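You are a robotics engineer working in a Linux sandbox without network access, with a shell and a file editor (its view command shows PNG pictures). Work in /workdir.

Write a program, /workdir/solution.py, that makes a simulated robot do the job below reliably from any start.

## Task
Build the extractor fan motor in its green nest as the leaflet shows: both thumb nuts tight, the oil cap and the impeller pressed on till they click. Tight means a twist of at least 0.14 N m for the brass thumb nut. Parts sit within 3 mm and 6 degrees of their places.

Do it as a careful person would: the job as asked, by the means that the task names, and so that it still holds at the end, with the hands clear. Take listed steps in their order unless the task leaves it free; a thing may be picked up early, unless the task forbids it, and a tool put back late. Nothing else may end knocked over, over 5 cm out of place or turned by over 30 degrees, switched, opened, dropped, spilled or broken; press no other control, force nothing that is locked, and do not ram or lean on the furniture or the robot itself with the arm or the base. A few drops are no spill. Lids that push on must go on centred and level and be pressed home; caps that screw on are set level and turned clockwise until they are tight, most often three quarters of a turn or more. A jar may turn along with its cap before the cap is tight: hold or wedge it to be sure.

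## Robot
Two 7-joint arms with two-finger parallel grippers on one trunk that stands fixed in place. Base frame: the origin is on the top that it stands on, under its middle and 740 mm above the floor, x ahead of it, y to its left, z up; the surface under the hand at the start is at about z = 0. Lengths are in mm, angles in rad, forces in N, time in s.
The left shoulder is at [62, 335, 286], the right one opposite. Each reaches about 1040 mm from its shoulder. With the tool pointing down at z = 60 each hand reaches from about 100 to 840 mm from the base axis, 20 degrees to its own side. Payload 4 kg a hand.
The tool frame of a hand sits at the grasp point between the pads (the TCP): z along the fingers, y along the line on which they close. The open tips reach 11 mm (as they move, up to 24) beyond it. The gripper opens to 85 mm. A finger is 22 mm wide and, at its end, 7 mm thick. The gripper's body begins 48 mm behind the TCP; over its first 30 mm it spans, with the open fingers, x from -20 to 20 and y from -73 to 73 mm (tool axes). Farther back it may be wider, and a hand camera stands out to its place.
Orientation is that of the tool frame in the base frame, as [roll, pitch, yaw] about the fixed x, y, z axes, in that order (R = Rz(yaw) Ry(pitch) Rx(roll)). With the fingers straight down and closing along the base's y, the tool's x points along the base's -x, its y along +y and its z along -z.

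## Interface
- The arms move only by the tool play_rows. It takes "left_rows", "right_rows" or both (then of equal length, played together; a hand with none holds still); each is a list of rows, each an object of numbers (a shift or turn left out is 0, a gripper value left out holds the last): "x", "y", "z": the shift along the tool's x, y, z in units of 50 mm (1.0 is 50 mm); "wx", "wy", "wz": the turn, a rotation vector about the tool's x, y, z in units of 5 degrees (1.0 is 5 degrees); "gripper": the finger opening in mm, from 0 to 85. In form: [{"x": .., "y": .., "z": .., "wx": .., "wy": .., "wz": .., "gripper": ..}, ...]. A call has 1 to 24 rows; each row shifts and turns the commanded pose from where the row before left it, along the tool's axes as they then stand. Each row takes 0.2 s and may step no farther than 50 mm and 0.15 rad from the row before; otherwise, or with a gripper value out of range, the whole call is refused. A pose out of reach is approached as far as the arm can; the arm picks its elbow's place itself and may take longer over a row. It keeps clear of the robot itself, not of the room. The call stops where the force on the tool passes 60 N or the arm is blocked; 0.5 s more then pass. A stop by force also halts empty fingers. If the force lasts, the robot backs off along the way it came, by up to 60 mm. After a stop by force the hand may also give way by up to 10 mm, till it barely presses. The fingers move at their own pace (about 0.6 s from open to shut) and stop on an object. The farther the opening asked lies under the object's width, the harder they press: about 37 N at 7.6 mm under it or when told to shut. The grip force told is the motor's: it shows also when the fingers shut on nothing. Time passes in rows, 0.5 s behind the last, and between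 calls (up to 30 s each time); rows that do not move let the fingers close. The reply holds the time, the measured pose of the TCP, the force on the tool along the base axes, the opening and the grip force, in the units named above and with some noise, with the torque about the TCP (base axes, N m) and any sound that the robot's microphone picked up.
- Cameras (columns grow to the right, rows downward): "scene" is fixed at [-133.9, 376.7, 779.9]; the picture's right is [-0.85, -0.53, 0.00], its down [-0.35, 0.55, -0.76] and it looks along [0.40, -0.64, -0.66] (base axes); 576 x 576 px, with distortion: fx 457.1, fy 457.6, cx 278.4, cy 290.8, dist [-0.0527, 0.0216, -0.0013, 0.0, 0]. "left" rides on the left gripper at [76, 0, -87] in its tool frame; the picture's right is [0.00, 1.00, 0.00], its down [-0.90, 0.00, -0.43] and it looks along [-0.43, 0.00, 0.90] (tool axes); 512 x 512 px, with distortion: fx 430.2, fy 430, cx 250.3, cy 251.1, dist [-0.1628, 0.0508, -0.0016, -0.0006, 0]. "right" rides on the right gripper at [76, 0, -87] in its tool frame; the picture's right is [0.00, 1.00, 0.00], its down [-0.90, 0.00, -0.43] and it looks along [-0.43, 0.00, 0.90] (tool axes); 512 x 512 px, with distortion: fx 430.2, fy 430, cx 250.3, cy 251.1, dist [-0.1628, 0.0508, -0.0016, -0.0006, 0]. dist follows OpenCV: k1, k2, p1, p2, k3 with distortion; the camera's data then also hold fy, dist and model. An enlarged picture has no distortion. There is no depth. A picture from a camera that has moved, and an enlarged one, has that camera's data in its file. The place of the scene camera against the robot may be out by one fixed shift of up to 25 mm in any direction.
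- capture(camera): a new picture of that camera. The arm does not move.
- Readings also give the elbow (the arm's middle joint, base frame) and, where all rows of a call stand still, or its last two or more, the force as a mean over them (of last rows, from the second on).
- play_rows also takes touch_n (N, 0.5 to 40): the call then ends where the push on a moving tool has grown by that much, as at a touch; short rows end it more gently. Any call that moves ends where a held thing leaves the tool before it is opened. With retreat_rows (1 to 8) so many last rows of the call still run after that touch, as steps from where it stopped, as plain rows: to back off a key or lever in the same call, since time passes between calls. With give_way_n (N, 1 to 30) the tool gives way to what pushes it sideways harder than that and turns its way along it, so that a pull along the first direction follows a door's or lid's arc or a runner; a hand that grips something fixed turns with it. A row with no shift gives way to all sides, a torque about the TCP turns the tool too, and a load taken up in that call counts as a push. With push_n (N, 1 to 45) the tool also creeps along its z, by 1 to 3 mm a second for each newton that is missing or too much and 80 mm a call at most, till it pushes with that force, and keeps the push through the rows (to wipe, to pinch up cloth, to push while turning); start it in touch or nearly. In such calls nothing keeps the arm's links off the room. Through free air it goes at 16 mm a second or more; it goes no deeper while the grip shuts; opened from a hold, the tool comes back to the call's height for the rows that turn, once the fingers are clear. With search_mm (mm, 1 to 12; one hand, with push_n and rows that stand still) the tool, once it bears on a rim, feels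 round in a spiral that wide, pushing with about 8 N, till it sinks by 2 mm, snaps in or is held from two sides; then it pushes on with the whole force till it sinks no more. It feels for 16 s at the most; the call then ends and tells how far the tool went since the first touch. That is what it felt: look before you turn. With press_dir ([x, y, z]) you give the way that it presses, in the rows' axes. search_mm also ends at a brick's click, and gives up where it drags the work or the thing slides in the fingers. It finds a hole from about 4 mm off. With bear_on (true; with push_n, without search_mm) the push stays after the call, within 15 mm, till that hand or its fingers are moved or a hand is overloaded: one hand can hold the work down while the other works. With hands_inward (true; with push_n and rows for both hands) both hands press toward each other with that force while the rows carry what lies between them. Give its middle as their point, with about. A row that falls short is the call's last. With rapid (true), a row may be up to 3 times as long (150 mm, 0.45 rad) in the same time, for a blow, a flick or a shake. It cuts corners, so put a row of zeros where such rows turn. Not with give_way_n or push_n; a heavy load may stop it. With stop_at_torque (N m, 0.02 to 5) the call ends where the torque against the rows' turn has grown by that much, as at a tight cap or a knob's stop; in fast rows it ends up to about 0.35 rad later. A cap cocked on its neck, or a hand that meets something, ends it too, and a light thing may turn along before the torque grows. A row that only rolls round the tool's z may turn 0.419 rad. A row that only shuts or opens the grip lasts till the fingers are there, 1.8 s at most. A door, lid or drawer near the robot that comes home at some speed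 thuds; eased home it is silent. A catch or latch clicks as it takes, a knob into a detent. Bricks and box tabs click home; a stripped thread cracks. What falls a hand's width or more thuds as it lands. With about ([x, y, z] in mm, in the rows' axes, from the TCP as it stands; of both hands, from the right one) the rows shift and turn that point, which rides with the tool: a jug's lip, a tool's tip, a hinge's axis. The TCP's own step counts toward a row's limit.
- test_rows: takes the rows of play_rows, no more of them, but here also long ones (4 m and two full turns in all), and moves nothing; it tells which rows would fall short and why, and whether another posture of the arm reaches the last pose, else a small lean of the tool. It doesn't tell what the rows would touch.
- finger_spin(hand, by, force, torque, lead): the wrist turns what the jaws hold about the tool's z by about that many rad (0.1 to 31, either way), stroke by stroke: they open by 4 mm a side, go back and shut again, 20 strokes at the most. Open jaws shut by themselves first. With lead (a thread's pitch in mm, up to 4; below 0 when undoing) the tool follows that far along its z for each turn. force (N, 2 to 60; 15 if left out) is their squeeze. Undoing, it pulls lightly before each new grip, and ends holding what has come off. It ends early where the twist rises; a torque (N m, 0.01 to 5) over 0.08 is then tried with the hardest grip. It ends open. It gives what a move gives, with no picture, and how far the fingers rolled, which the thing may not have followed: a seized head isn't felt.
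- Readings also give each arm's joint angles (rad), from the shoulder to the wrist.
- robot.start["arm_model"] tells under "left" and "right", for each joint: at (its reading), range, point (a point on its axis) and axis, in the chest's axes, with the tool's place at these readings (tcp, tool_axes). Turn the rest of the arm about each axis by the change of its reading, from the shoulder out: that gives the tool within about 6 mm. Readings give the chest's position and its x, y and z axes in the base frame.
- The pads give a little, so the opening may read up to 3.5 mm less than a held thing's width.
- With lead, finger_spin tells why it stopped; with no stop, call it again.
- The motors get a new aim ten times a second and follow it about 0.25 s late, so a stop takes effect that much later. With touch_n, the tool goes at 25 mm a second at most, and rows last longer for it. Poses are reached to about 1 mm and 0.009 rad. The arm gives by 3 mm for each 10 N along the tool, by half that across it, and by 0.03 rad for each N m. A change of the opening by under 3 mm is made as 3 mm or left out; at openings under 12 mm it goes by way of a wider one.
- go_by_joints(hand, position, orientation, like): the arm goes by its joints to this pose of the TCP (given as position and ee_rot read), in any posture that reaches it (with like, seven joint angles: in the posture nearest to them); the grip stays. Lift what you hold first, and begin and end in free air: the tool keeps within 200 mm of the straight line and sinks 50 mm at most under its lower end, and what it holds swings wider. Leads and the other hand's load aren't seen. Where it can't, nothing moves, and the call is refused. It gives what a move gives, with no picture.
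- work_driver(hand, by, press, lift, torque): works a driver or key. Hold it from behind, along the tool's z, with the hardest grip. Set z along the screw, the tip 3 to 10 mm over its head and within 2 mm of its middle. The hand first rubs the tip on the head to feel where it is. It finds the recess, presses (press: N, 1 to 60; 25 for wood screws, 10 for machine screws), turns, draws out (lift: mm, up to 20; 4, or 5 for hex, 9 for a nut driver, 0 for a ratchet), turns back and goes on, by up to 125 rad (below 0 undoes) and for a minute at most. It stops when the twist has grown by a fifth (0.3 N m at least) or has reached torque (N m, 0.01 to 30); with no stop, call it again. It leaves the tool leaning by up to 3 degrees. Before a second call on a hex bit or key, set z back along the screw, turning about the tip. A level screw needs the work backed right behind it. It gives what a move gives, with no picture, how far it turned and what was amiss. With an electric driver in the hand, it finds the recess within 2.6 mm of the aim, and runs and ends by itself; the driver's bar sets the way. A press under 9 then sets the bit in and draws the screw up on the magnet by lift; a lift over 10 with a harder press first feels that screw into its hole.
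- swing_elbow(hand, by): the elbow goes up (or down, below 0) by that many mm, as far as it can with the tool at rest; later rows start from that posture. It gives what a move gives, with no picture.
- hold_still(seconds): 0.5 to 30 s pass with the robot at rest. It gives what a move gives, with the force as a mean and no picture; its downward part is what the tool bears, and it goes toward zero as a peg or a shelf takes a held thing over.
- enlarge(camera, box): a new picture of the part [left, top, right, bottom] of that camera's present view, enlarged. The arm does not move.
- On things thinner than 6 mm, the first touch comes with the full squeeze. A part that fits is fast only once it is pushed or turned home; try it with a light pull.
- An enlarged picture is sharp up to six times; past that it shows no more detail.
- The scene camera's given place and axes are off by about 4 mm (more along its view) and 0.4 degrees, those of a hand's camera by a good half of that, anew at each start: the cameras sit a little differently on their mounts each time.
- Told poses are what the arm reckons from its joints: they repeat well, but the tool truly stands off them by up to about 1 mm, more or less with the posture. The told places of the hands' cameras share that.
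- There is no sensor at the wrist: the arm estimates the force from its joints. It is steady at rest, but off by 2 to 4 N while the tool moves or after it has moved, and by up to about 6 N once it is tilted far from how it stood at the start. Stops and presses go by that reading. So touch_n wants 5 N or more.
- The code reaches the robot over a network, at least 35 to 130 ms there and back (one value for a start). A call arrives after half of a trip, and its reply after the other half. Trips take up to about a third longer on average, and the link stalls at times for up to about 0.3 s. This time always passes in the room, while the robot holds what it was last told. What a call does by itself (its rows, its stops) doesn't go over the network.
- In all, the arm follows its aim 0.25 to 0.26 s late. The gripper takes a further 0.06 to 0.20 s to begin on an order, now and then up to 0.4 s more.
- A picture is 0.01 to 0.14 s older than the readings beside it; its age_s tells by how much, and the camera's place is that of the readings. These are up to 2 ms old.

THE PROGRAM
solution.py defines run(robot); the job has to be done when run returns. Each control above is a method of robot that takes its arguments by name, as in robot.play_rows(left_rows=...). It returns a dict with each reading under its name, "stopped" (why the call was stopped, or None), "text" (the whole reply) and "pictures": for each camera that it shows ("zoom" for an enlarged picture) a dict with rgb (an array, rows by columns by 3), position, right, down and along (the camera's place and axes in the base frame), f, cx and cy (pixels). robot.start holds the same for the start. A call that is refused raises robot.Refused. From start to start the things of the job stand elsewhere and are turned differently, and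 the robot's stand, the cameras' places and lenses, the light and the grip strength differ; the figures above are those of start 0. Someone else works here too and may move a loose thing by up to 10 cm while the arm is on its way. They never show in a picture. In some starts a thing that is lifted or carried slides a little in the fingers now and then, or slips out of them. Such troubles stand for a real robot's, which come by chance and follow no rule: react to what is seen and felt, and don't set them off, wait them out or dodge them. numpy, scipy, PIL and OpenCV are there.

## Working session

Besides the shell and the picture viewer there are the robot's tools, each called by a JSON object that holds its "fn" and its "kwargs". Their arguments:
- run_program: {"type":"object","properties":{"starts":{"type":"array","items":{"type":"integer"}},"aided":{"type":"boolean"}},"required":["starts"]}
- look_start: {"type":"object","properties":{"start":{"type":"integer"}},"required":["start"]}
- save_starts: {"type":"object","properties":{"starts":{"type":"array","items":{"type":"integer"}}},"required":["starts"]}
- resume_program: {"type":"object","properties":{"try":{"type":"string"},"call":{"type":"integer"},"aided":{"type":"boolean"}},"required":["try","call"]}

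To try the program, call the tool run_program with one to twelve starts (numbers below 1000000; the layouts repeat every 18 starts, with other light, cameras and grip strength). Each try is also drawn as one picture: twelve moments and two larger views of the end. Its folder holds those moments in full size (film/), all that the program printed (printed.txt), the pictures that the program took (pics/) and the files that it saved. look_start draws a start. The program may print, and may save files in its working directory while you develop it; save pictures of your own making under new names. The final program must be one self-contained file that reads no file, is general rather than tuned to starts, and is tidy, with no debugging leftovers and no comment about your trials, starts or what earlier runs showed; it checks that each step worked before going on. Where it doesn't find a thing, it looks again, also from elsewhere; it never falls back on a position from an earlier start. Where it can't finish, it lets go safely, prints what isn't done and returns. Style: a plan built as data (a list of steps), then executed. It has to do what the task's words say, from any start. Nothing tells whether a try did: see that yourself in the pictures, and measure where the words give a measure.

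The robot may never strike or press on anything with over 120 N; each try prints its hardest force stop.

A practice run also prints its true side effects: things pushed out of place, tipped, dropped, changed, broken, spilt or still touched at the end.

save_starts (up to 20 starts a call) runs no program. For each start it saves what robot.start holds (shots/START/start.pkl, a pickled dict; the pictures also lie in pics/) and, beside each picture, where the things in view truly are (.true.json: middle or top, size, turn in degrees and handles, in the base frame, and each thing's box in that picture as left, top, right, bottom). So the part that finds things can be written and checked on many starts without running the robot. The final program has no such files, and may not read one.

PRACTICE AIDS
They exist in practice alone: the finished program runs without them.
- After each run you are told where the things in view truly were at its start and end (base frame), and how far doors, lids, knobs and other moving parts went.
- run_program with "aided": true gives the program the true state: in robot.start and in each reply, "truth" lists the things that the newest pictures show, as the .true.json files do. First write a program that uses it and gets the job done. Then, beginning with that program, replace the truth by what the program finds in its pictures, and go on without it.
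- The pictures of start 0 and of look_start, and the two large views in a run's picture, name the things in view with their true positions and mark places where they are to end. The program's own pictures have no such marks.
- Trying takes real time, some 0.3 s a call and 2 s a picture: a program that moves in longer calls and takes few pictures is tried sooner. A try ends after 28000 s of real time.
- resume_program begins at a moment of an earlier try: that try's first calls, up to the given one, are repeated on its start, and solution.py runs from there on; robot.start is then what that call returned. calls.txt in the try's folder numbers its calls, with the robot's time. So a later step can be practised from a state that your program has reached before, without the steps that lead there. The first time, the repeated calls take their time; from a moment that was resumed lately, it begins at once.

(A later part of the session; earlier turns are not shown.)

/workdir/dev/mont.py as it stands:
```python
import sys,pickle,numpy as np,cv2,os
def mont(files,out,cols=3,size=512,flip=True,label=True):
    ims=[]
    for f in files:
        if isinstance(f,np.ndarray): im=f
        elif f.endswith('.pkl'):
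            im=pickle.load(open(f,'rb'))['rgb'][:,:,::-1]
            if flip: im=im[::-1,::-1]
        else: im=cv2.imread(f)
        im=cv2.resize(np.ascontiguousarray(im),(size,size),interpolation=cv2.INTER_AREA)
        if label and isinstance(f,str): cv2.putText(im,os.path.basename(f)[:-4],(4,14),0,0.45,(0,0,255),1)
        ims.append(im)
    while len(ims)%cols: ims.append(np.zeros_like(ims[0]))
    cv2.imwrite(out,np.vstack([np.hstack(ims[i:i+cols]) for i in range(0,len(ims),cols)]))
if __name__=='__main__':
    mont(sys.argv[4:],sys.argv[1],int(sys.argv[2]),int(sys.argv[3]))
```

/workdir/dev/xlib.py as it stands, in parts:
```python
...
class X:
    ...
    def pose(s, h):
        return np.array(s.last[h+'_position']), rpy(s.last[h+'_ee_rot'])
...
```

{"fn": "run_program", "kwargs": {"starts": [0]}}

```text
start 0: the program ran to its end; ended at 266 s after 100 calls; force stops 0; side effects: none; picture: runs/005_start0/film.png
truly, at the start (base frame, mm): studded bracket middle [230.0, 68.0, 36.0], turned 180.0 degrees; bronze bush middle [345.0, 81.0, 9.0], turned 72.0 degrees; stator core middle [280.0, -47.0, 8.0], turned -59.0 degrees; field coil middle [50.0, -160.0, 17.0], turned 110.0 degrees; small cage rotor middle [499.0, -333.0, 48.0], turned -114.0 degrees; shaft spacer middle [344.0, -300.0, 5.0], turned 107.0 degrees; bridge bracket middle [170.0, -193.0, 14.0], turned 86.0 degrees; bronze bush middle [178.0, -66.0, 9.0], turned 2.0 degrees; felt oil ring middle [380.0, -34.0, 4.0], turned 169.0 degrees; brass thumb nut middle [267.0, -268.0, 10.0], turned 167.0 degrees; brass thumb nut middle [432.0, -258.0, 10.0], turned 49.0 degrees; oil cap middle [236.0, -223.0, 10.0], turned -115.0 degrees; impeller middle [464.0,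 6.0, 12.0], turned -167.0 degrees; extractor motor leaflet middle [642.0, -124.0, 133.0], turned -93.0 degrees; rotor block middle [470.0, -105.0, 10.0], turned -90.0 degrees; yellow duster middle [471.0, -728.0, 21.0], its own corners [[562.0, -643.0, 1.0], [478.0, -707.0, 2.0], [534.0, -849.0, 1.0], [363.0, -685.0, 1.0]], 25% lying open
truly, at the end (base frame, mm): studded bracket middle [230.0, 68.0, 36.0], turned 180.0 degrees; stator core middle [280.0, -47.0, 8.0], turned -59.0 degrees; field coil middle [50.0, -160.0, 17.0], turned 110.0 degrees; small cage rotor middle [499.0, -333.0, 48.0], turned -114.0 degrees; shaft spacer middle [344.0, -300.0, 5.0], turned 107.0 degrees; bridge bracket middle [170.0, -193.0, 14.0], turned 86.0 degrees; bronze bush middle [178.0, -66.0, 9.0], turned 2.0 degrees; brass thumb nut middle [267.0, -268.0, 10.0], turned 167.0 degrees; brass thumb nut middle [432.0, -258.0, 10.0], turned 49.0 degrees; impeller middle [464.0, 6.0, 12.0], turned -167.0 degrees; yellow duster middle [471.0, -728.0, 21.0], its own corners [[562.0, -643.0, 1.0], [478.0, -707.0, 2.0], [534.0, -849.0, 1.0], [363.0, -685.0, 1.0]], 25% lying open; centre cap middle [200.0, 170.0, 10.0], turned -90.0 degrees; rotor block middle [470.0, -105.0, 10.0], turned -90.0 degrees
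.1, -318.1, 677.0]
chest position: [-0.1, -0.1, 285.7]
chest axes: [[1.0, 0.0, 0.0], [0.0, 1.0, 0.0], [0.0, 0.0, 1.0]]
bush 0 [0.4 0.8 0.4] [-0.005  0.001 -0.002 -0.003 -0.     0.006  0.   ] 9.4 22.1 None
bush 1 [-0.2 -0.2 -0.4] [-0.004  0.    -0.003  0.     0.005  0.002 -0.003] 2.5 27.7 None
bush 2 [-0.5 -0.7 -0.1] [ 0.037 -0.001  0.052  0.002 -0.041  0.005  0.041] 6.6 40.9 None
rotor 0 [-0.2  0.3 -0.7] [-0.012  0.001 -0.019  0.001  0.009 -0.002 -0.004] 10.7 56.8 None
rotor 1 [ 0.1 -1.1 -0.6] [-0.002  0.001 -0.003 -0.004  0.001  0.006 -0.003] 2.5 61.5 None
rotor 2 [-0.3 -1.3  0. ] [ 0.061 -0.002  0.075  0.005 -0.031  0.003  0.038] 7.0 74.8 None
spacer 0 [-0.2  0.1 -0.7] [-0.016  0.003 -0.016 -0.003  0.01   0.002 -0.007] 8.1 90.5 None
spacer 1 [-0.5 -0.8  0.2] [-0.046  0.001 -0.051 -0.     0.014  0.004 -0.012] 3.9 98.1 None
spacer 2 ERR ('right', [np.float64(313.70279102258837), np.float64(-314.7965842065951), 170])
felt 0 [ 0.5 -0.3  0.4] [-0.019  0.004 -0.024 -0.003  0.014 -0.002 -0.011] 3.6 104.9 None
felt 1 [ 0.2  0.1 -0.2] [-0.025  0.001 -0.03  -0.003  0.01   0.004 -0.007] 2.8 111.2 None
felt 2 [-0.2 -0.5  0.1] [ 0.042 -0.002  0.051  0.001 -0.026  0.006  0.029] 5.5 124.0 None
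nut 0 [0.7 0.3 0.3] [-0.012 -0.    -0.012  0.002  0.006 -0.005 -0.001] 9.2 139.9 None
nut 1 [ 0.  -0.   0.3] [ 0.003  0.     0.007  0.002 -0.001 -0.002  0.   ] 3.0 146.5 None
nut 2 [-0.7  0.4  0.1] [ 0.046 -0.001  0.056  0.002 -0.021  0.002  0.026] 4.5 158.9 None
imp 0 [0.1 0.  0.4] [-0.025  0.001 -0.056  0.     0.039 -0.009 -0.022] 6.4 175.1 None
imp 1 [-0.4 -0.6 -0.1] [-0.011  0.001 -0.009 -0.003  0.     0.001  0.002] 1.8 180.8 None
imp 2 [ 0.2 -0.4 -0.3] [ 0.021 -0.002  0.031  0.002 -0.019  0.003  0.016] 10.1 195.7 None
cap 0 [ 0.5 -0.1 23.7] [ 0.009  0.004  0.026 -0.005 -0.019 -0.     0.012] 4.4 213.0 None
cap 1 [ 0.3  0.1 -0. ] [-0.008  0.002 -0.014 -0.001  0.009 -0.    -0.002] 1.5 218.1 None
cap 2 [-0.1 -0.7  0.6] [-0.022  0.005 -0.038 -0.007  0.027  0.013 -0.018] 5.6 229.0 None
bridge 0 [-0.3  0.4 -0.2] [ 0.014 -0.     0.03  -0.    -0.016 -0.007  0.017] 7.8 242.0 None
bridge 1 [-0.1 -0.5  0.1] [-0.005  0.    -0.003  0.     0.     0.001  0.003] 2.4 247.4 None
bridge 2 [-0.7 -0.1  0.6] [ 0.007  0.003  0.016 -0.005 -0.009  0.009  0.012] 2.6 253.4 None
coil 0 ERR it found no way there; nothing moved
coil 1 [ 0.2 -0.5 -0.4] [-0.003 -0.001 -0.003 -0.001  0.007  0.001 -0.003] 2.7 259.5 None
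coil 2 [ 0.1 -0.5  0.3] [ 0.015 -0.     0.024  0.002 -0.017  0.006  0.023] 2.6 265.6 None
```

```bash
cd /workdir/runs/005_start0; python3 ../../dev/mont.py ../../tmp/m.png 4 400 bush0.pkl bush1.pkl spacer0.pkl spacer1.pkl felt0.pkl felt1.pkl nut0.pkl nut1.pkl cap0.pkl cap1.pkl coil1.pkl coil2.pkl;  python3 ../../dev/mont.py ../../tmp/m2.png 3 480 rotor?.pkl imp?.pkl bridge?.pkl
```

```text
(no output)
```

View /workdir/tmp/m.png

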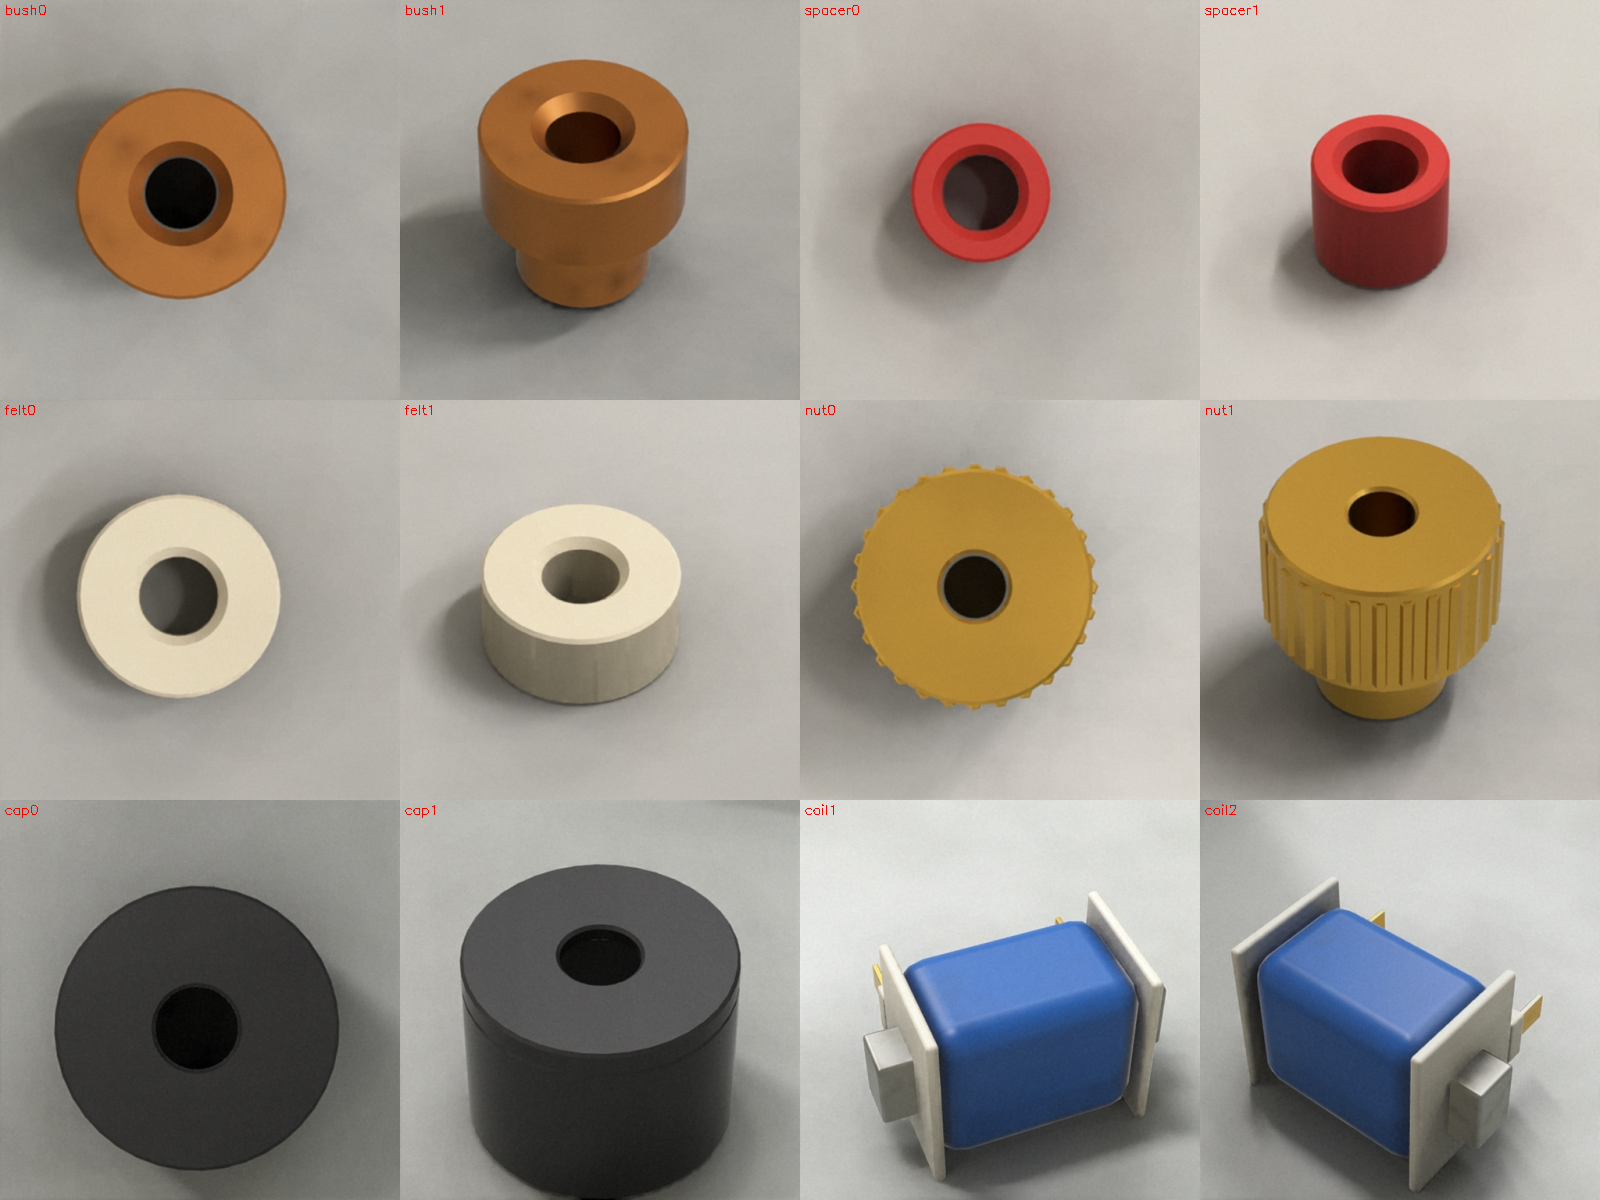

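View /workdir/tmp/m2.png

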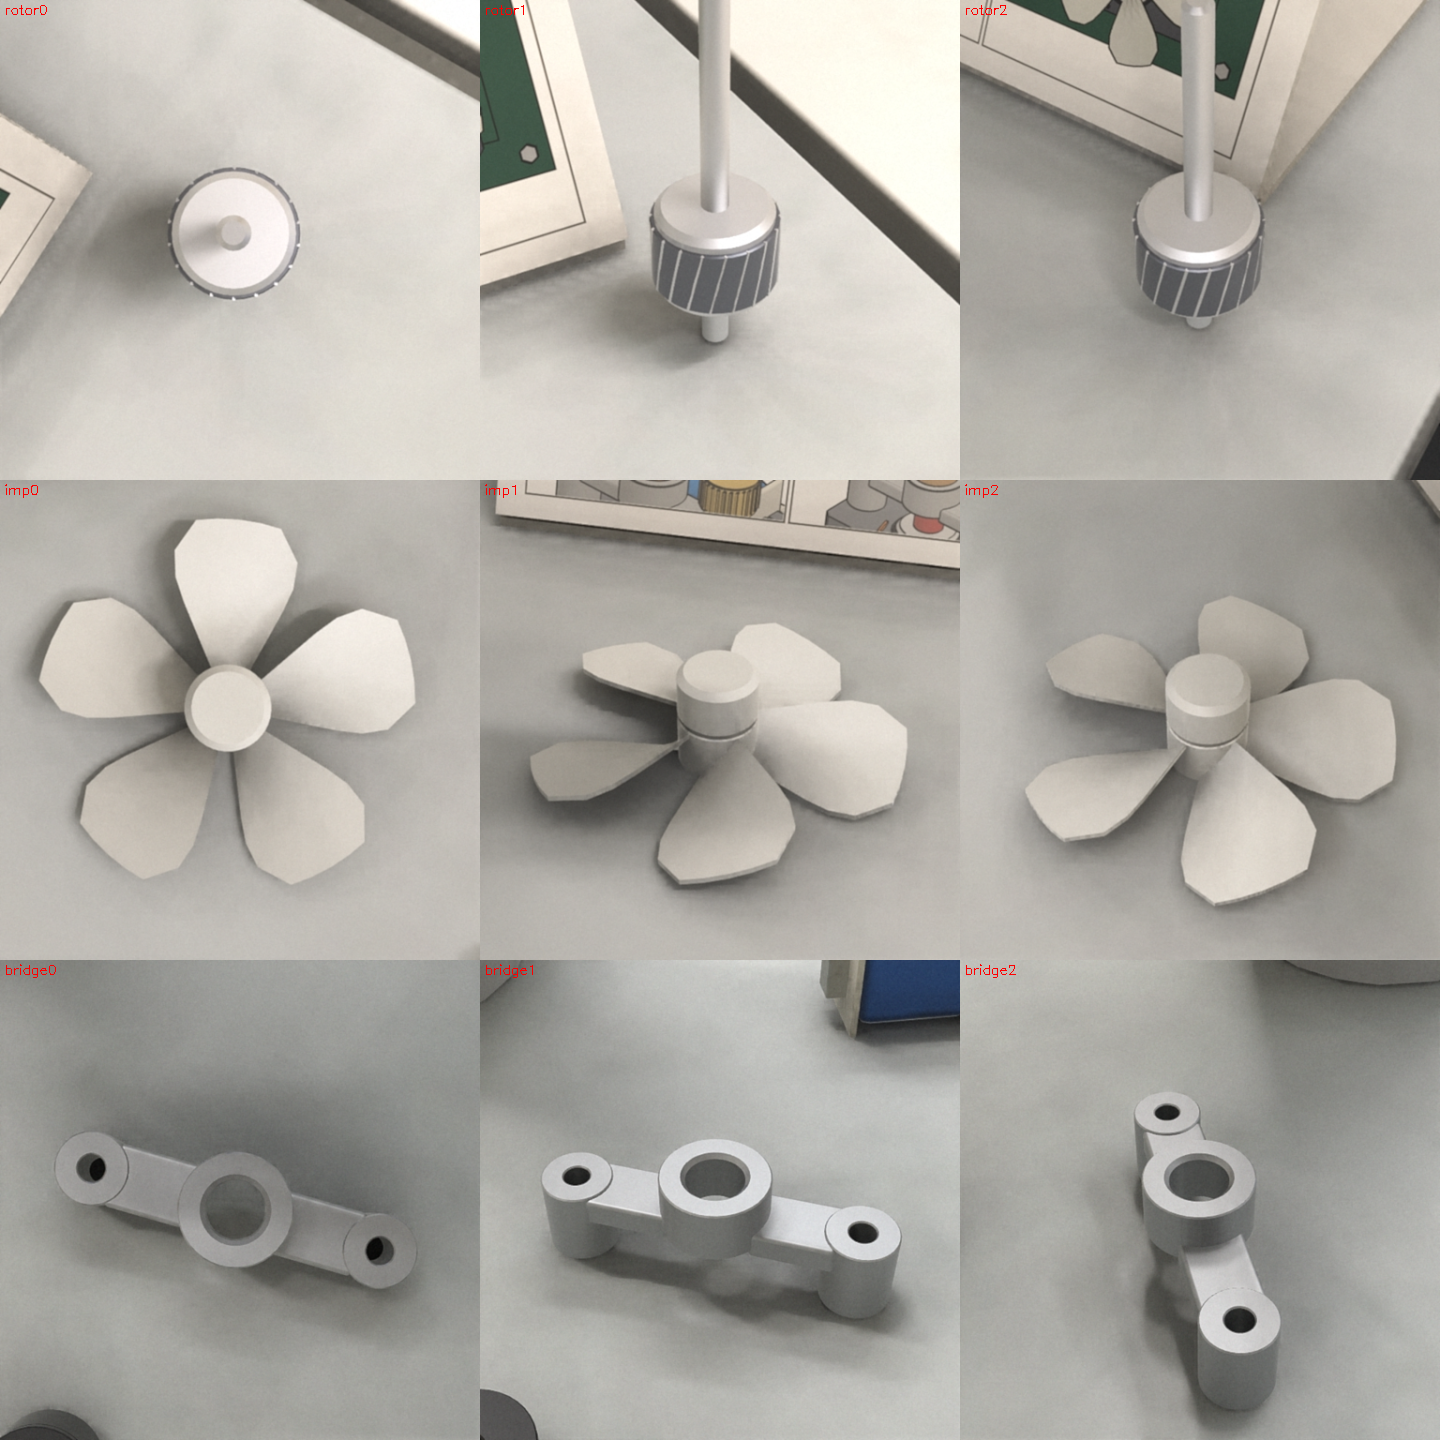

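```bash
cd /workdir; mkdir -p src; cat > src/10_geometry.py <<'EOF'
# ---------------------------------------------------------------- geometry

UP = np.array([0.0, 0.0, 1.0])


def unit(v):
    v = np.asarray(v, float)
    return v / np.maximum(np.linalg.norm(v, axis=-1, keepdims=True), 1e-9)


def wrap(angle, period=2 * math.pi):
    return (angle + period / 2) % period - period / 2


def turn(vector):
    return Rotation.from_rotvec(vector).as_matrix()


def turn_of(matrix):
    return Rotation.from_matrix(matrix).as_rotvec()


def about_y(angle):
    c, s = math.cos(angle), math.sin(angle)
    return np.array([[c, 0, s], [0, 1, 0], [-s, 0, c]])


def about_z(angle):
    c, s = math.cos(angle), math.sin(angle)
    return np.array([[c, -s, 0], [s, c, 0], [0, 0, 1]])


def swing(a, b):
    """The shortest turn that takes direction a to direction b."""
    axis = np.cross(a, b)
    if np.linalg.norm(axis) < 1e-6 and np.dot(a, b) < 0:
        axis = np.cross(a, [1.0, 0.3, 0.1])
    return turn(unit(axis) * math.acos(np.clip(np.dot(a, b), -1, 1)))


class Pose:
    """A place p (mm) and axes R."""

    def __init__(self, p=(0, 0, 0), R=None):
        self.p = np.array(p, float)
        self.R = np.eye(3) if R is None else R

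    def __matmul__(self, other):
        return Pose(self.R @ other.p + self.p, self.R @ other.R)

    def __call__(self, points):
        return np.asarray(points, float) @ self.R.T + self.p

    def inverse(self):
        return Pose(-self.R.T @ self.p, self.R.T)

    def shifted(self, by):
        return Pose(self.p + by, self.R)

    def raised(self, by):
        return self.shifted(UP * by)

    @property
    def yaw(self):
        level = swing(self.R[:, 2], UP) @ self.R
        return math.atan2(level[1, 0], level[0, 0])

    @property
    def tilt(self):
        return math.acos(np.clip(self.R[2, 2], -1, 1))


def standing(x, y, z=0.0, yaw=0.0):
    return Pose((x, y, z), about_z(yaw))


# ---------------------------------------------------------------- solids

def line_samples(a, b, pitch):
    a, b = np.array(a, float), np.array(b, float)
    n = max(1, round(np.linalg.norm(b - a) / pitch))
    share = (np.arange(n) + 0.5)[:, None] / n
    return np.hstack([a + share * (b - a), np.tile(unit(b - a), (n, 1))])


class Region:
    """A flat figure with a quick test for points well inside it."""

    def __init__(self, outline):
        self.outline = np.array(outline, float)
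        self.grain = max(0.04, np.ptp(self.outline, axis=0).max() / 1500)
        self.origin = self.outline.min(0) - 3 * self.grain

    @cached_property
    def mask(self):
        corners = (self.outline - self.origin) / self.grain
        mask = np.zeros(corners.max(0).astype(int)[::-1] + 5, np.uint8)
        cv2.fillPoly(mask, [np.round(corners * 16).astype(np.int32)], 1, shift=4)
        return cv2.erode(mask, np.ones((5, 5), np.uint8)) > 0

    def holds(self, a, b):
        i = np.clip((a - self.origin[0]) / self.grain + 0.5, 0, self.mask.shape[1] - 1)
        j = np.clip((b - self.origin[1]) / self.grain + 0.5, 0, self.mask.shape[0] - 1)
        return self.mask[j.astype(int), i.astype(int)]


class Lathe:
    """A turned solid, given by its (radius, height) profile; plain lists corners that show no edge."""

    def __init__(self, profile, x=0.0, y=0.0, plain=()):
        self.profile, self.centre, self.plain = np.array(profile, float), np.array([x, y, 0.0]), plain
        r, z = self.profile.T
        self.low = self.centre + [-r.max(), -r.max(), z.min()]
        self.high = self.centre + [r.max(), r.max(), z.max()]
        self.region = Region(np.where(self.profile[:, :1] == 0, self.profile - [1, 0], self.profile))

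    def holds(self, points):
        d = points - self.centre
        return self.region.holds(np.hypot(d[:, 0], d[:, 1]), d[:, 2])

    def edges(self, pitch):
        found = []
        for k, (r, z) in enumerate(self.profile):
            if r > 0 and k not in self.plain:
                a = np.linspace(0, 2 * math.pi, max(8, round(2 * math.pi * r / pitch)), endpoint=False)
                c, s = np.cos(a), np.sin(a)
                found.append(np.column_stack([r * c, r * s, z + 0 * a, -s, c, 0 * a]) + [*self.centre, 0, 0, 0])
        return found

    def outlines(self, eye, pitch):
        """The lines along which the round walls turn away from the eye."""
        found = []
        d = eye - self.centre
        for (r, z0), (r1, z1) in zip(self.profile, self.profile[1:]):
            if r > 0 and r == r1 and z1 > z0 and math.hypot(d[0], d[1]) > 1.2 * r:
                for side in (-1, 1):
                    a = math.atan2(d[1], d[0]) + side * math.acos(r / math.hypot(d[0], d[1]))
                    foot = self.centre + [r * math.cos(a), r * math.sin(a), 0]
                    found.append(line_samples(foot + UP * z0, foot + UP * z1, pitch))
        return found


class Prism:
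    """A flat outline drawn up from z0 to z1."""

    def __init__(self, outline, z0, z1, uprights=True):
        self.region, self.uprights = Region(outline), uprights
        self.low = np.append(self.region.outline.min(0), z0)
        self.high = np.append(self.region.outline.max(0), z1)

    def holds(self, points):
        between = (points[:, 2] > self.low[2] + 0.08) & (points[:, 2] < self.high[2] - 0.08)
        return between & self.region.holds(points[:, 0], points[:, 1])

    def edges(self, pitch):
        found, corners = [], self.region.outline
        for a, b in zip(corners, np.roll(corners, -1, 0)):
            found += [line_samples([*a, z], [*b, z], pitch) for z in (self.low[2], self.high[2])]
            if self.uprights:
                found.append(line_samples([*a, self.low[2]], [*a, self.high[2]], pitch))
        return found

    def outlines(self, eye, pitch):
        return []


def box(x0, x1, y0, y1, z0, z1, uprights=True):
    return Prism([(x0, y0), (x1, y0), (x1, y1), (x0, y1)], z0, z1, uprights)


def mirrored(half):
    """A whole outline from its half at x > 0."""
    return list(half) + [(-x, y) for x, y in half[::-1]]


class Shape:
    """Solids less hollows. It knows which of its edges an eye can see.

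    lines are further edges; cores are solids that hide things but show no edges.
    """

    def __init__(self, solids, hollows=(), lines=(), cores=(), pitch=1.0):
        self.solids, self.hollows, self.lines, self.pitch = list(solids), list(hollows), lines, pitch
        self.bulk = self.solids + list(cores)
        ends = np.reshape(lines, (-1, 3))
        self.low = np.vstack([s.low for s in self.bulk] + [ends]).min(0)
        self.high = np.vstack([s.high for s in self.bulk] + [ends]).max(0)
        self.middle = (self.low + self.high) / 2

    def holds(self, points):
        inside = np.zeros(len(points), bool)
        for solid in self.bulk:
            inside |= solid.holds(points)
        for hollow in self.hollows:
            inside &= ~hollow.holds(points)
        return inside

    @cached_property
    def edges(self):
        found = [e for s in self.solids + self.hollows for e in s.edges(self.pitch)]
        return np.vstack(found + [line_samples(a, b, self.pitch) for a, b in self.lines])

    def samples(self, eye):
        """Rows of (point, direction) on the edges and outlines, hidden ones too."""
        return np.vstack([self.edges] + [e for s in self.solids for e in s.outlines(eye, self.pitch)])

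    def hides(self, points, eye):
        rays = eye - points
        length = np.linalg.norm(rays, axis=1)
        rays = rays / length[:, None] + 1e-9
        hidden = np.zeros(len(points), bool)
        for solid in self.bulk:
            a, b = (solid.low - points) / rays, (solid.high - points) / rays
            enter = np.maximum(np.minimum(a, b).max(1), 0.3)
            leave = np.minimum(np.maximum(a, b).min(1), length)
            hit = np.flatnonzero((leave > enter) & ~hidden)
            if len(hit):
                steps = np.linspace(0.01, 0.98, 14) ** 1.5
                t = enter[hit, None] + steps * (leave - enter)[hit, None]
                probes = (points[hit, None] + t[..., None] * rays[hit, None]).reshape(-1, 3)
                inside = solid.holds(probes)
                for hollow in self.hollows:
                    inside &= ~hollow.holds(probes)
                hidden[hit] = inside.reshape(len(hit), -1).any(1)
        return hidden
EOF
cat > src/00_head.py <<'EOF'
"""Builds the extractor fan motor in its green nest, step by step as the leaflet shows."""
import math
from dataclasses import dataclass
from functools import cached_property, lru_cache

import cv2
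import numpy as np
from scipy.spatial.transform import Rotation


EOF
cat > dev/shapefit.py <<'EOF'
import sys,pickle,json
exec(open('/workdir/src/00_head.py').read()+open('/workdir/src/10_geometry.py').read())
def hexa(x,y,r,a0=0): return [(x+r*math.cos(a0+k*math.pi/3),y+r*math.sin(a0+k*math.pi/3)) for k in range(6)]
class P(dict):
    __getattr__=dict.__getitem__
M={}
def model(**d):
    def f(fn): M[fn.__name__]=(fn,P(d)); return fn
    return f
@model(X=65,Y0=-30,Y1=60,H=8,f=1.0,px=31.5,py=36,pr=6,ph=32,pc=1,wi=9.6,wo=14.6,xi=40.6,xo=45.6,xs=22,wh=14,bx=56,by0=-21,by1=51,br=4.5,bh=10)
def nest(p):
    s=[box(-p.X,p.X,p.Y0,p.Y1,0.5,p.H-p.f,False)]
    for k in(-1,1):
        s.append(Lathe([(0,p.H),(p.pr,p.H),(p.pr,p.ph-p.pc),(p.pr-p.pc,p.ph),(0,p.ph)],k*p.px,p.py))
        s.append(Prism([(k*x,y) for x,y in[(p.xs,-p.wo),(p.xo,-p.wo),(p.xo,p.wo),(p.xs,p.wo),(p.xs,p.wi),(p.xi,p.wi),(p.xi,-p.wi),(p.xs,-p.wi)]],p.H,p.wh))
        for y in(p.by0,p.by1): s.append(Prism(hexa(k*p.bx,y,p.br,math.pi/6*HEX),p.H,p.bh))
    return Shape(s,pitch=1.5)
HEX=1
@model(X=40,Y=9,H=7,g=9.5,h0=3,R=8.8,Rh=11,ri=6.2,rc=7.2,sx=32,cr=7,ch=24,cc=1.,sr=2.5,sh=71,st=1.6,sc=1.5)
def bracket(p):
    s=[box(-p.X,p.X,-p.Y,p.Y,0,p.h0),Lathe([(p.ri,p.h0),(p.R,p.h0),(p.R,p.Rh),(p.rc,p.Rh),(p.ri,p.Rh-p.rc+p.ri)])]
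    for k in(-1,1):
        s.append(box(k*p.g,k*p.X,-p.Y,p.Y,p.h0,p.H))
        s.append(Lathe([(0,p.H),(p.cr,p.H),(p.cr,p.ch-p.cc),(p.cr-p.cc,p.ch),(0,p.ch)],k*p.sx))
        s.append(Lathe([(0,p.ch),(p.sr,p.ch),(p.sr,p.sh-p.sc),(p.st,p.sh),(0,p.sh)],k*p.sx))
    return Shape(s)
@model(X=39,Y0=-20,Y1=45,c=2.5,H=16,ux=20,uy=20,R=15,hx=32,hr=2.9,s0=30,s1=40,sx=27,sz=4)
def core(p):
    half=[(p.X-p.c,p.Y0),(p.X,p.Y0+p.c),(p.X,p.Y1-p.c),(p.X-p.c,p.Y1),(p.ux,p.Y1)]
    top=mirrored(half+[(p.ux,p.s1),(p.sx,p.s1),(p.sx,p.s0),(p.ux,p.s0),(p.ux,p.uy)])
    cyl=lambda r,x:Lathe([(0,-.3),(r,-.3),(r,0),(r,p.H),(r,p.H+.3),(0,p.H+.3)],x,plain=(1,4))
    return Shape([Prism(top,0,p.H)],[cyl(p.R,0),cyl(p.hr,p.hx),cyl(p.hr,-p.hx)],pitch=1.5)
@model(R=8.5,H=17,c=.4,r=5.6,h=8,b=3.1,bc=4.3,bz=1.2,c0=.8)
def bush(p): return Shape([Lathe([(p.b,0),(p.r-p.c0,0),(p.r,p.c0),(p.r,p.h),(p.R,p.h),(p.R,p.H-p.c),(p.R-p.c,p.H),(p.bc,p.H),(p.b,p.H-p.bz)],plain=(0,))],pitch=.6)
@model(R=5.7,H=10,c=.4,b=3.2,bc=4,bz=.8,z0=.3)
def spacer(p): return Shape([Lathe([(p.b,0),(p.R,p.z0),(p.R,p.H-p.c),(p.R-p.c,p.H),(p.bc,p.H),(p.b,p.H-p.bz)],plain=(0,))],pitch=.6)
@model(R=8.5,H=8,c=.4,b=3.3,bc=4.1,bz=.8,z0=.3)
def felt(p): return Shape([Lathe([(p.b,0),(p.R,p.z0),(p.R,p.H-p.c),(p.R-p.c,p.H),(p.bc,p.H),(p.b,p.H-p.bz)],plain=(0,))],pitch=.6)
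@model(R=9.4,H=20,c=.6,Rt=8.6,r=5.5,h=8,b=2.6,bc=3,bz=.4,z0=.3)
def nut(p): return Shape([Lathe([(p.b,0),(p.r,p.z0),(p.r,p.h),(p.R,p.h),(p.R,p.H-p.c),(p.Rt,p.H),(p.bc,p.H),(p.b,p.H-p.bz)],plain=(0,4+1))],pitch=.6)
@model(R=12,H=19,c=.4,b=3.6,bc=3.9,bz=.3,z0=.2)
def cap(p): return Shape([Lathe([(p.b,0),(p.R,p.z0),(p.R,p.H-p.c),(p.R-p.c,p.H),(p.bc,p.H),(p.b,p.H-p.bz)],plain=(0,))],pitch=.6)
@model(r=3,c=.8,z0=18,z1=34,R=13.7,Re=12.8,ze=35.5,Rt=11.3,zt=37,H=95)
def rotor(p): return Shape([Lathe([(0,0),(p.r,p.c),(p.r,p.z0),(0,p.z0)],plain=(2,)),Lathe([(0,p.z0),(p.R,p.z0),(p.R,p.z1),(p.Re,p.z1),(p.Re,p.ze),(p.Rt,p.zt),(0,p.zt)]),Lathe([(0,p.zt),(p.r,p.zt),(p.r,p.H-p.c),(p.r-p.c,p.H),(0,p.H)])])
@model(sx=32,r=7.5,h=22,b=2.9,R=11.5,z0=17,z1=27,B=6.2,Bc=7.2,w=6,a0=16,a1=22)
def bridge(p):
    s=[Lathe([(p.B,p.z0),(p.R,p.z0),(p.R,p.z1),(p.Bc,p.z1),(p.B,p.z1-p.Bc+p.B)])]
    for k in(-1,1):
        s.append(Lathe([(p.b,0),(p.r,0),(p.r,p.h),(p.b,p.h)],k*p.sx))
        s.append(box(k*9,k*28,-p.w,p.w,p.a0,p.a1,False))
    return Shape(s)
@model(xi=17.5,xo=19,w=14,H=34,bx=26.5,bw=4.5,b0=11,b1=23,ww=12,w0=3,w1=31,ty=24,t0=15,t1=19,wx=17)
def coil(p):
    s=[box(-p.wx,p.wx,-p.ww,p.ww,p.w0,p.w1)]
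    for k in(-1,1):
        s+=[box(k*p.xi,k*p.xo,-p.w,p.w,0,p.H),box(k*p.xo,k*p.bx,-p.bw,p.bw,p.b0,p.b1),box(k*18,k*18.6,p.w,p.ty,p.t0,p.t1)]
    return Shape(s[1:],cores=s[:1])
BL=[(7.5,-3,3),(20,-9,3),(32,-13.5,3),(39,-12,3),(43,-7,4),(43.5,0,6),(43,7,8),(39,12,10),(32,13.5,11),(20,9,11),(7.5,3,11)]
@model(R=8.5,H=24,c=1.2,g=13,**{f'{a}{i}':v for i,b in enumerate(BL) for a,v in zip('xyz',b)})
def imp(p):
    b=np.array([[p[f'{a}{i}'] for a in 'xyz'] for i in range(len(BL))])
    lines=[(b[i]@about_z(k*2*math.pi/5).T,b[i+1]@about_z(k*2*math.pi/5).T) for k in range(5) for i in range(len(b)-1)]
    return Shape([Lathe([(0,0),(p.R,0),(p.R,p.g),(p.R,p.H-p.c),(p.R-p.c,p.H),(0,p.H)])],lines=lines)

class V:
    def __init__(s,f,hand):
        d=pickle.load(open(f,'rb')); s.name=f; s.hand=hand
        A=np.column_stack([d['right'],d['down'],d['along']]); u,_,vt=np.linalg.svd(A)
        s.told=Pose(d['position'],u@vt); s.f=d['f']; s.c=np.array([d['cx'],d['cy']]); s.rgb=d['rgb']
        s.img=cv2.GaussianBlur(np.log(d['rgb'].astype(np.float32)+20),(0,0),0.8)
    def proj(s,cam,Pw):
        q=(Pw-cam.p)@cam.R
        return s.c+s.f*q[:,:2]/q[:,2:]
def dpose(v): return Pose(v[:3],turn(np.array(v[3:])/100))
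def match(v,cam,pts,tan,rng):
    uv=v.proj(cam,pts); t=v.proj(cam,pts+tan*.1)-uv; L=np.linalg.norm(t,axis=1); t=unit(t); n=np.column_stack([-t[:,1],t[:,0]])
    s=np.arange(-int(rng*2.5+2),int(rng*2.5+2)+1,1.0)
    prof=0
    for k in(-2,0,2):
        g=(uv[:,None]+s[None,:,None]*n[:,None]+k*t[:,None]).astype(np.float32)
        prof=prof+cv2.remap(v.img,g[...,0],g[...,1],cv2.INTER_LINEAR,borderMode=cv2.BORDER_REPLICATE)/3
    g=np.linalg.norm(prof[:,2:]-prof[:,:-2],axis=2); s=s[1:-1]
    a,b,c=g[:,:-2],g[:,1:-1],g[:,2:]; pk=(b>a)&(b>=c)
    pos=s[1:-1]+np.where(pk,0.5*(a-c)/np.where(pk,a-2*b+c,1),0)
    w=pk*(b**2/(b**2+.06**2))*np.exp(-pos**2/2/rng**2)
    off=(w*pos).sum(1)/(w.sum(1)+1e-9); conf=w.sum(1)/(w.sum(1)+.3)
    conf*=((uv>4)&(uv<507)).all(1)
    return uv+off[:,None]*n,n,conf
def overlay(v,cam,pts,z=1):
    im=cv2.resize(np.ascontiguousarray(v.rgb[:,:,::-1]),None,fx=z,fy=z,interpolation=cv2.INTER_CUBIC)
    for u in (v.proj(cam,pts)+.5)*z-.5:
        i,j=int(round(u[0])),int(round(u[1]))
        if 0<=i<im.shape[1]-1 and 0<=j<im.shape[0]-1: im[j:j+2,i:i+2]=(255,0,255)
    return im[::-1,::-1]
def bundle(objs,HE,fit_he,ranges,fit_shape=True,sv=(.35,.05)):
    """objs: name -> dict(views, pose[x,y,yaw,z], dv[list of 6]); HE: hand->6"""
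    for rng in ranges:
        idx={}; x0=[]; sig=[]; mu=[]
        def add(key,val,s,m=None):
            idx[key]=np.arange(len(x0),len(x0)+len(val)); x0.extend(val); sig.extend(s); mu.extend(val if m is None else m)
        for h in HE: add(h,HE[h],[2,2,2,.4,.4,.4] if fit_he else[1e-4]*6,[0]*6 if fit_he else None)
        for nme,o in objs.items():
            add((nme,'p'),o['pose'],[10,10,1,o.get('sz',.15)],list(o['pose'][:3])+[o.get('z0',0)])
            add((nme,'s'),list(o['par'].values()),[.3 if fit_shape and k not in o.get('fix',()) else 1e-4 for k in o['par']])
            for k in range(len(o['views'])): add((nme,k),o['dv'][k],[sv[0]]*3+[sv[1]]*3,[0]*6)
        x0=np.array(x0,float); sig=np.array(sig); mu=np.array(mu,float)
        H=np.diag(1/sig**2); g=(mu-x0)/sig**2
        for nme,o in objs.items():
            fn=M[nme.split('_')[0]][0]; sh=fn(o['par']); keys=list(o['par'])
            alts=[fn(P({**o['par'],k:o['par'][k]+1e-5})) for k in keys] if fit_shape else []
            o['ims']=[];o['rms']=[]
            for k,v in enumerate(o['views']):
                def frames(x):
                    pp=x[idx[nme,'p']]
                    return standing(pp[0],pp[1],pp[3],pp[2]).inverse()@v.told@dpose(x[idx[v.hand]])@dpose(x[idx[nme,k]])
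                cam=frames(x0); S=sh.samples(cam.p); vis=~sh.hides(S[:,:3],cam.p)&~sh.holds(S[:,:3])
                tgt,n,conf=match(v,cam,S[vis,:3],S[vis,3:],rng)
                res=lambda cam,S:((v.proj(cam,S[vis,:3])-tgt)*n).sum(1)
                r0=res(cam,S); J=np.zeros((len(r0),len(x0)))
                for i in np.concatenate([idx[v.hand],idx[nme,'p'],idx[nme,k]]):
                    x=x0.copy(); x[i]+=1e-5; J[:,i]=(res(frames(x),S)-r0)/1e-5
                for i,a in zip(idx[nme,'s'],alts):
                    S2=a.samples(cam.p)
                    if S2.shape==S.shape: J[:,i]=(res(cam,S2)-r0)/1e-5
                w=conf/max(rng,1.5)**2/2
                H+=J.T@(J*w[:,None]); g-=J.T@(w*r0)
                o['ims'].append((v,cam,S[vis,:3])); o['rms'].append((round(float(np.sqrt((conf*r0**2).sum()/conf.sum())),2),round(float(conf.mean()),2)))
        x=x0+np.linalg.solve(H,g)
        for h in HE: HE[h]=list(x[idx[h]])
        for nme,o in objs.items():
            o['pose']=list(x[idx[nme,'p']]); o['par']=P(zip(o['par'],x[idx[nme,'s']]))
            o['dv']=[list(x[idx[nme,k]]) for k in range(len(o['views']))]
def obj(name,run,hand,pose,ks=(0,1,2),**kw):
    import os
    vs=[V(f'/workdir/runs/{run}/{name}{k}.pkl',hand) for k in ks if os.path.exists(f'/workdir/runs/{run}/{name}{k}.pkl')]
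    return dict(views=vs,pose=[pose[0],pose[1],math.radians(pose[2]),0],dv=[[0]*6 for v in vs],par=P(M[name.split('_')[0]][1]),**kw)
def report(objs):
    for n,o in objs.items(): print(n,np.round(o['pose'],2),o['rms'],'\n   ',' '.join(f'{k}={v:.2f}' for k,v in o['par'].items()))
def draw(objs,names,out,cols=3,size=512):
    from mont import mont
    mont([overlay(*a) for n in names for a in objs[n]['ims']],out,cols,size)
EOF
cat > dev/sf1.py <<'EOF'
from shapefit import *
a,b='004_start0','005_start0'
O=dict(nest=obj('nest',a,'right',(350,-160,-90)),bracket=obj('bracket',a,'right',(230,68,180)),core=obj('core',a,'right',(280-12.5*math.cos(math.radians(31)),-47-12.5*math.sin(math.radians(31)),-59)),
 bush=obj('bush',b,'right',(345,81,0)),spacer=obj('spacer',b,'right',(344,-300,0)),felt=obj('felt',b,'right',(380,-34,0)),nut=obj('nut',b,'right',(432,-258,0)),
 rotor=obj('rotor',b,'right',(499,-333,0)),imp=obj('imp',b,'right',(462,6,-167)),cap=obj('cap',b,'left',(236,-223,0)),bridge=obj('bridge',b,'left',(170,-193,86)),coil=obj('coil',b,'left',(50+5*.94,-160+5*.34,110)))
HE=dict(left=[0]*6,right=[0]*6)
R={k:O[k] for k in('bush','spacer','felt','nut','cap','bridge')}
bundle(R,HE,True,[20,20,15,15,10,10,7,7,5,5,3,3],False)
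print(HE);report(R)
rest={k:O[k] for k in O if k not in R}
bundle(rest,HE,False,[.01],False)
pickle.dump((O,HE),open('/workdir/tmp/sf1.pkl','wb'))
from mont import mont
mont([overlay(*O[n]['ims'][k]) for n,k in[('nest',0),('nest',1),('core',0),('imp',0),('coil',0),('bridge',1)]],'/workdir/tmp/m.png',3,450)
EOF
cd dev; time python3 sf1.py
```

```text
{'left': [np.float64(-0.8751868053960029), np.float64(2.0939383517320116), np.float64(-1.8609265653783011), np.float64(0.3484314027255574), np.float64(0.027911841309004363), np.float64(-0.029983224327620267)], 'right': [np.float64(-0.31830662277613075), np.float64(1.886176647784304), np.float64(2.686512427494312), np.float64(0.7684863688812059), np.float64(-0.17139695649698602), np.float64(-0.30012039692011405)]}
bush [ 3.462e+02  8.049e+01 -2.000e-02  9.000e-02] [(1.78, 0.75), (1.32, 0.71), (1.23, 0.71)] 
    R=8.50 H=17.00 c=0.40 r=5.60 h=8.00 b=3.10 bc=4.30 bz=1.20 c0=0.80
spacer [ 3.4542e+02 -3.0065e+02  0.0000e+00 -4.0000e-02] [(1.47, 0.76), (1.13, 0.76)] 
    R=5.70 H=10.00 c=0.40 b=3.20 bc=4.00 bz=0.80 z0=0.30
felt [ 3.818e+02 -3.408e+01  0.000e+00 -7.000e-02] [(1.52, 0.72), (1.33, 0.72), (1.23, 0.71)] 
    R=8.50 H=8.00 c=0.40 b=3.30 bc=4.10 bz=0.80 z0=0.30
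nut [ 4.3374e+02 -2.5905e+02 -1.0000e-02  0.0000e+00] [(1.18, 0.78), (1.24, 0.76), (1.35, 0.74)] 
    R=9.40 H=20.00 c=0.60 Rt=8.60 r=5.50 h=8.00 b=2.60 bc=3.00 bz=0.40 z0=0.30
cap [ 2.3472e+02 -2.2227e+02  1.0000e-02  1.8000e-01] [(1.03, 0.44), (1.35, 0.38), (1.18, 0.74)] 
    R=12.00 H=19.00 c=0.40 b=3.60 bc=3.90 bz=0.30 z0=0.20
bridge [ 172.57 -190.51    1.5    -0.21] [(1.42, 0.74), (1.77, 0.55), (1.59, 0.65)] 
    sx=32.00 r=7.50 h=22.00 b=2.90 R=11.50 z0=17.00 z1=27.00 B=6.20 Bc=7.20 w=6.00 a0=16.00 a1=22.00
real	0m2.175s
user	0m2.959s
sys	0m0.489s
```

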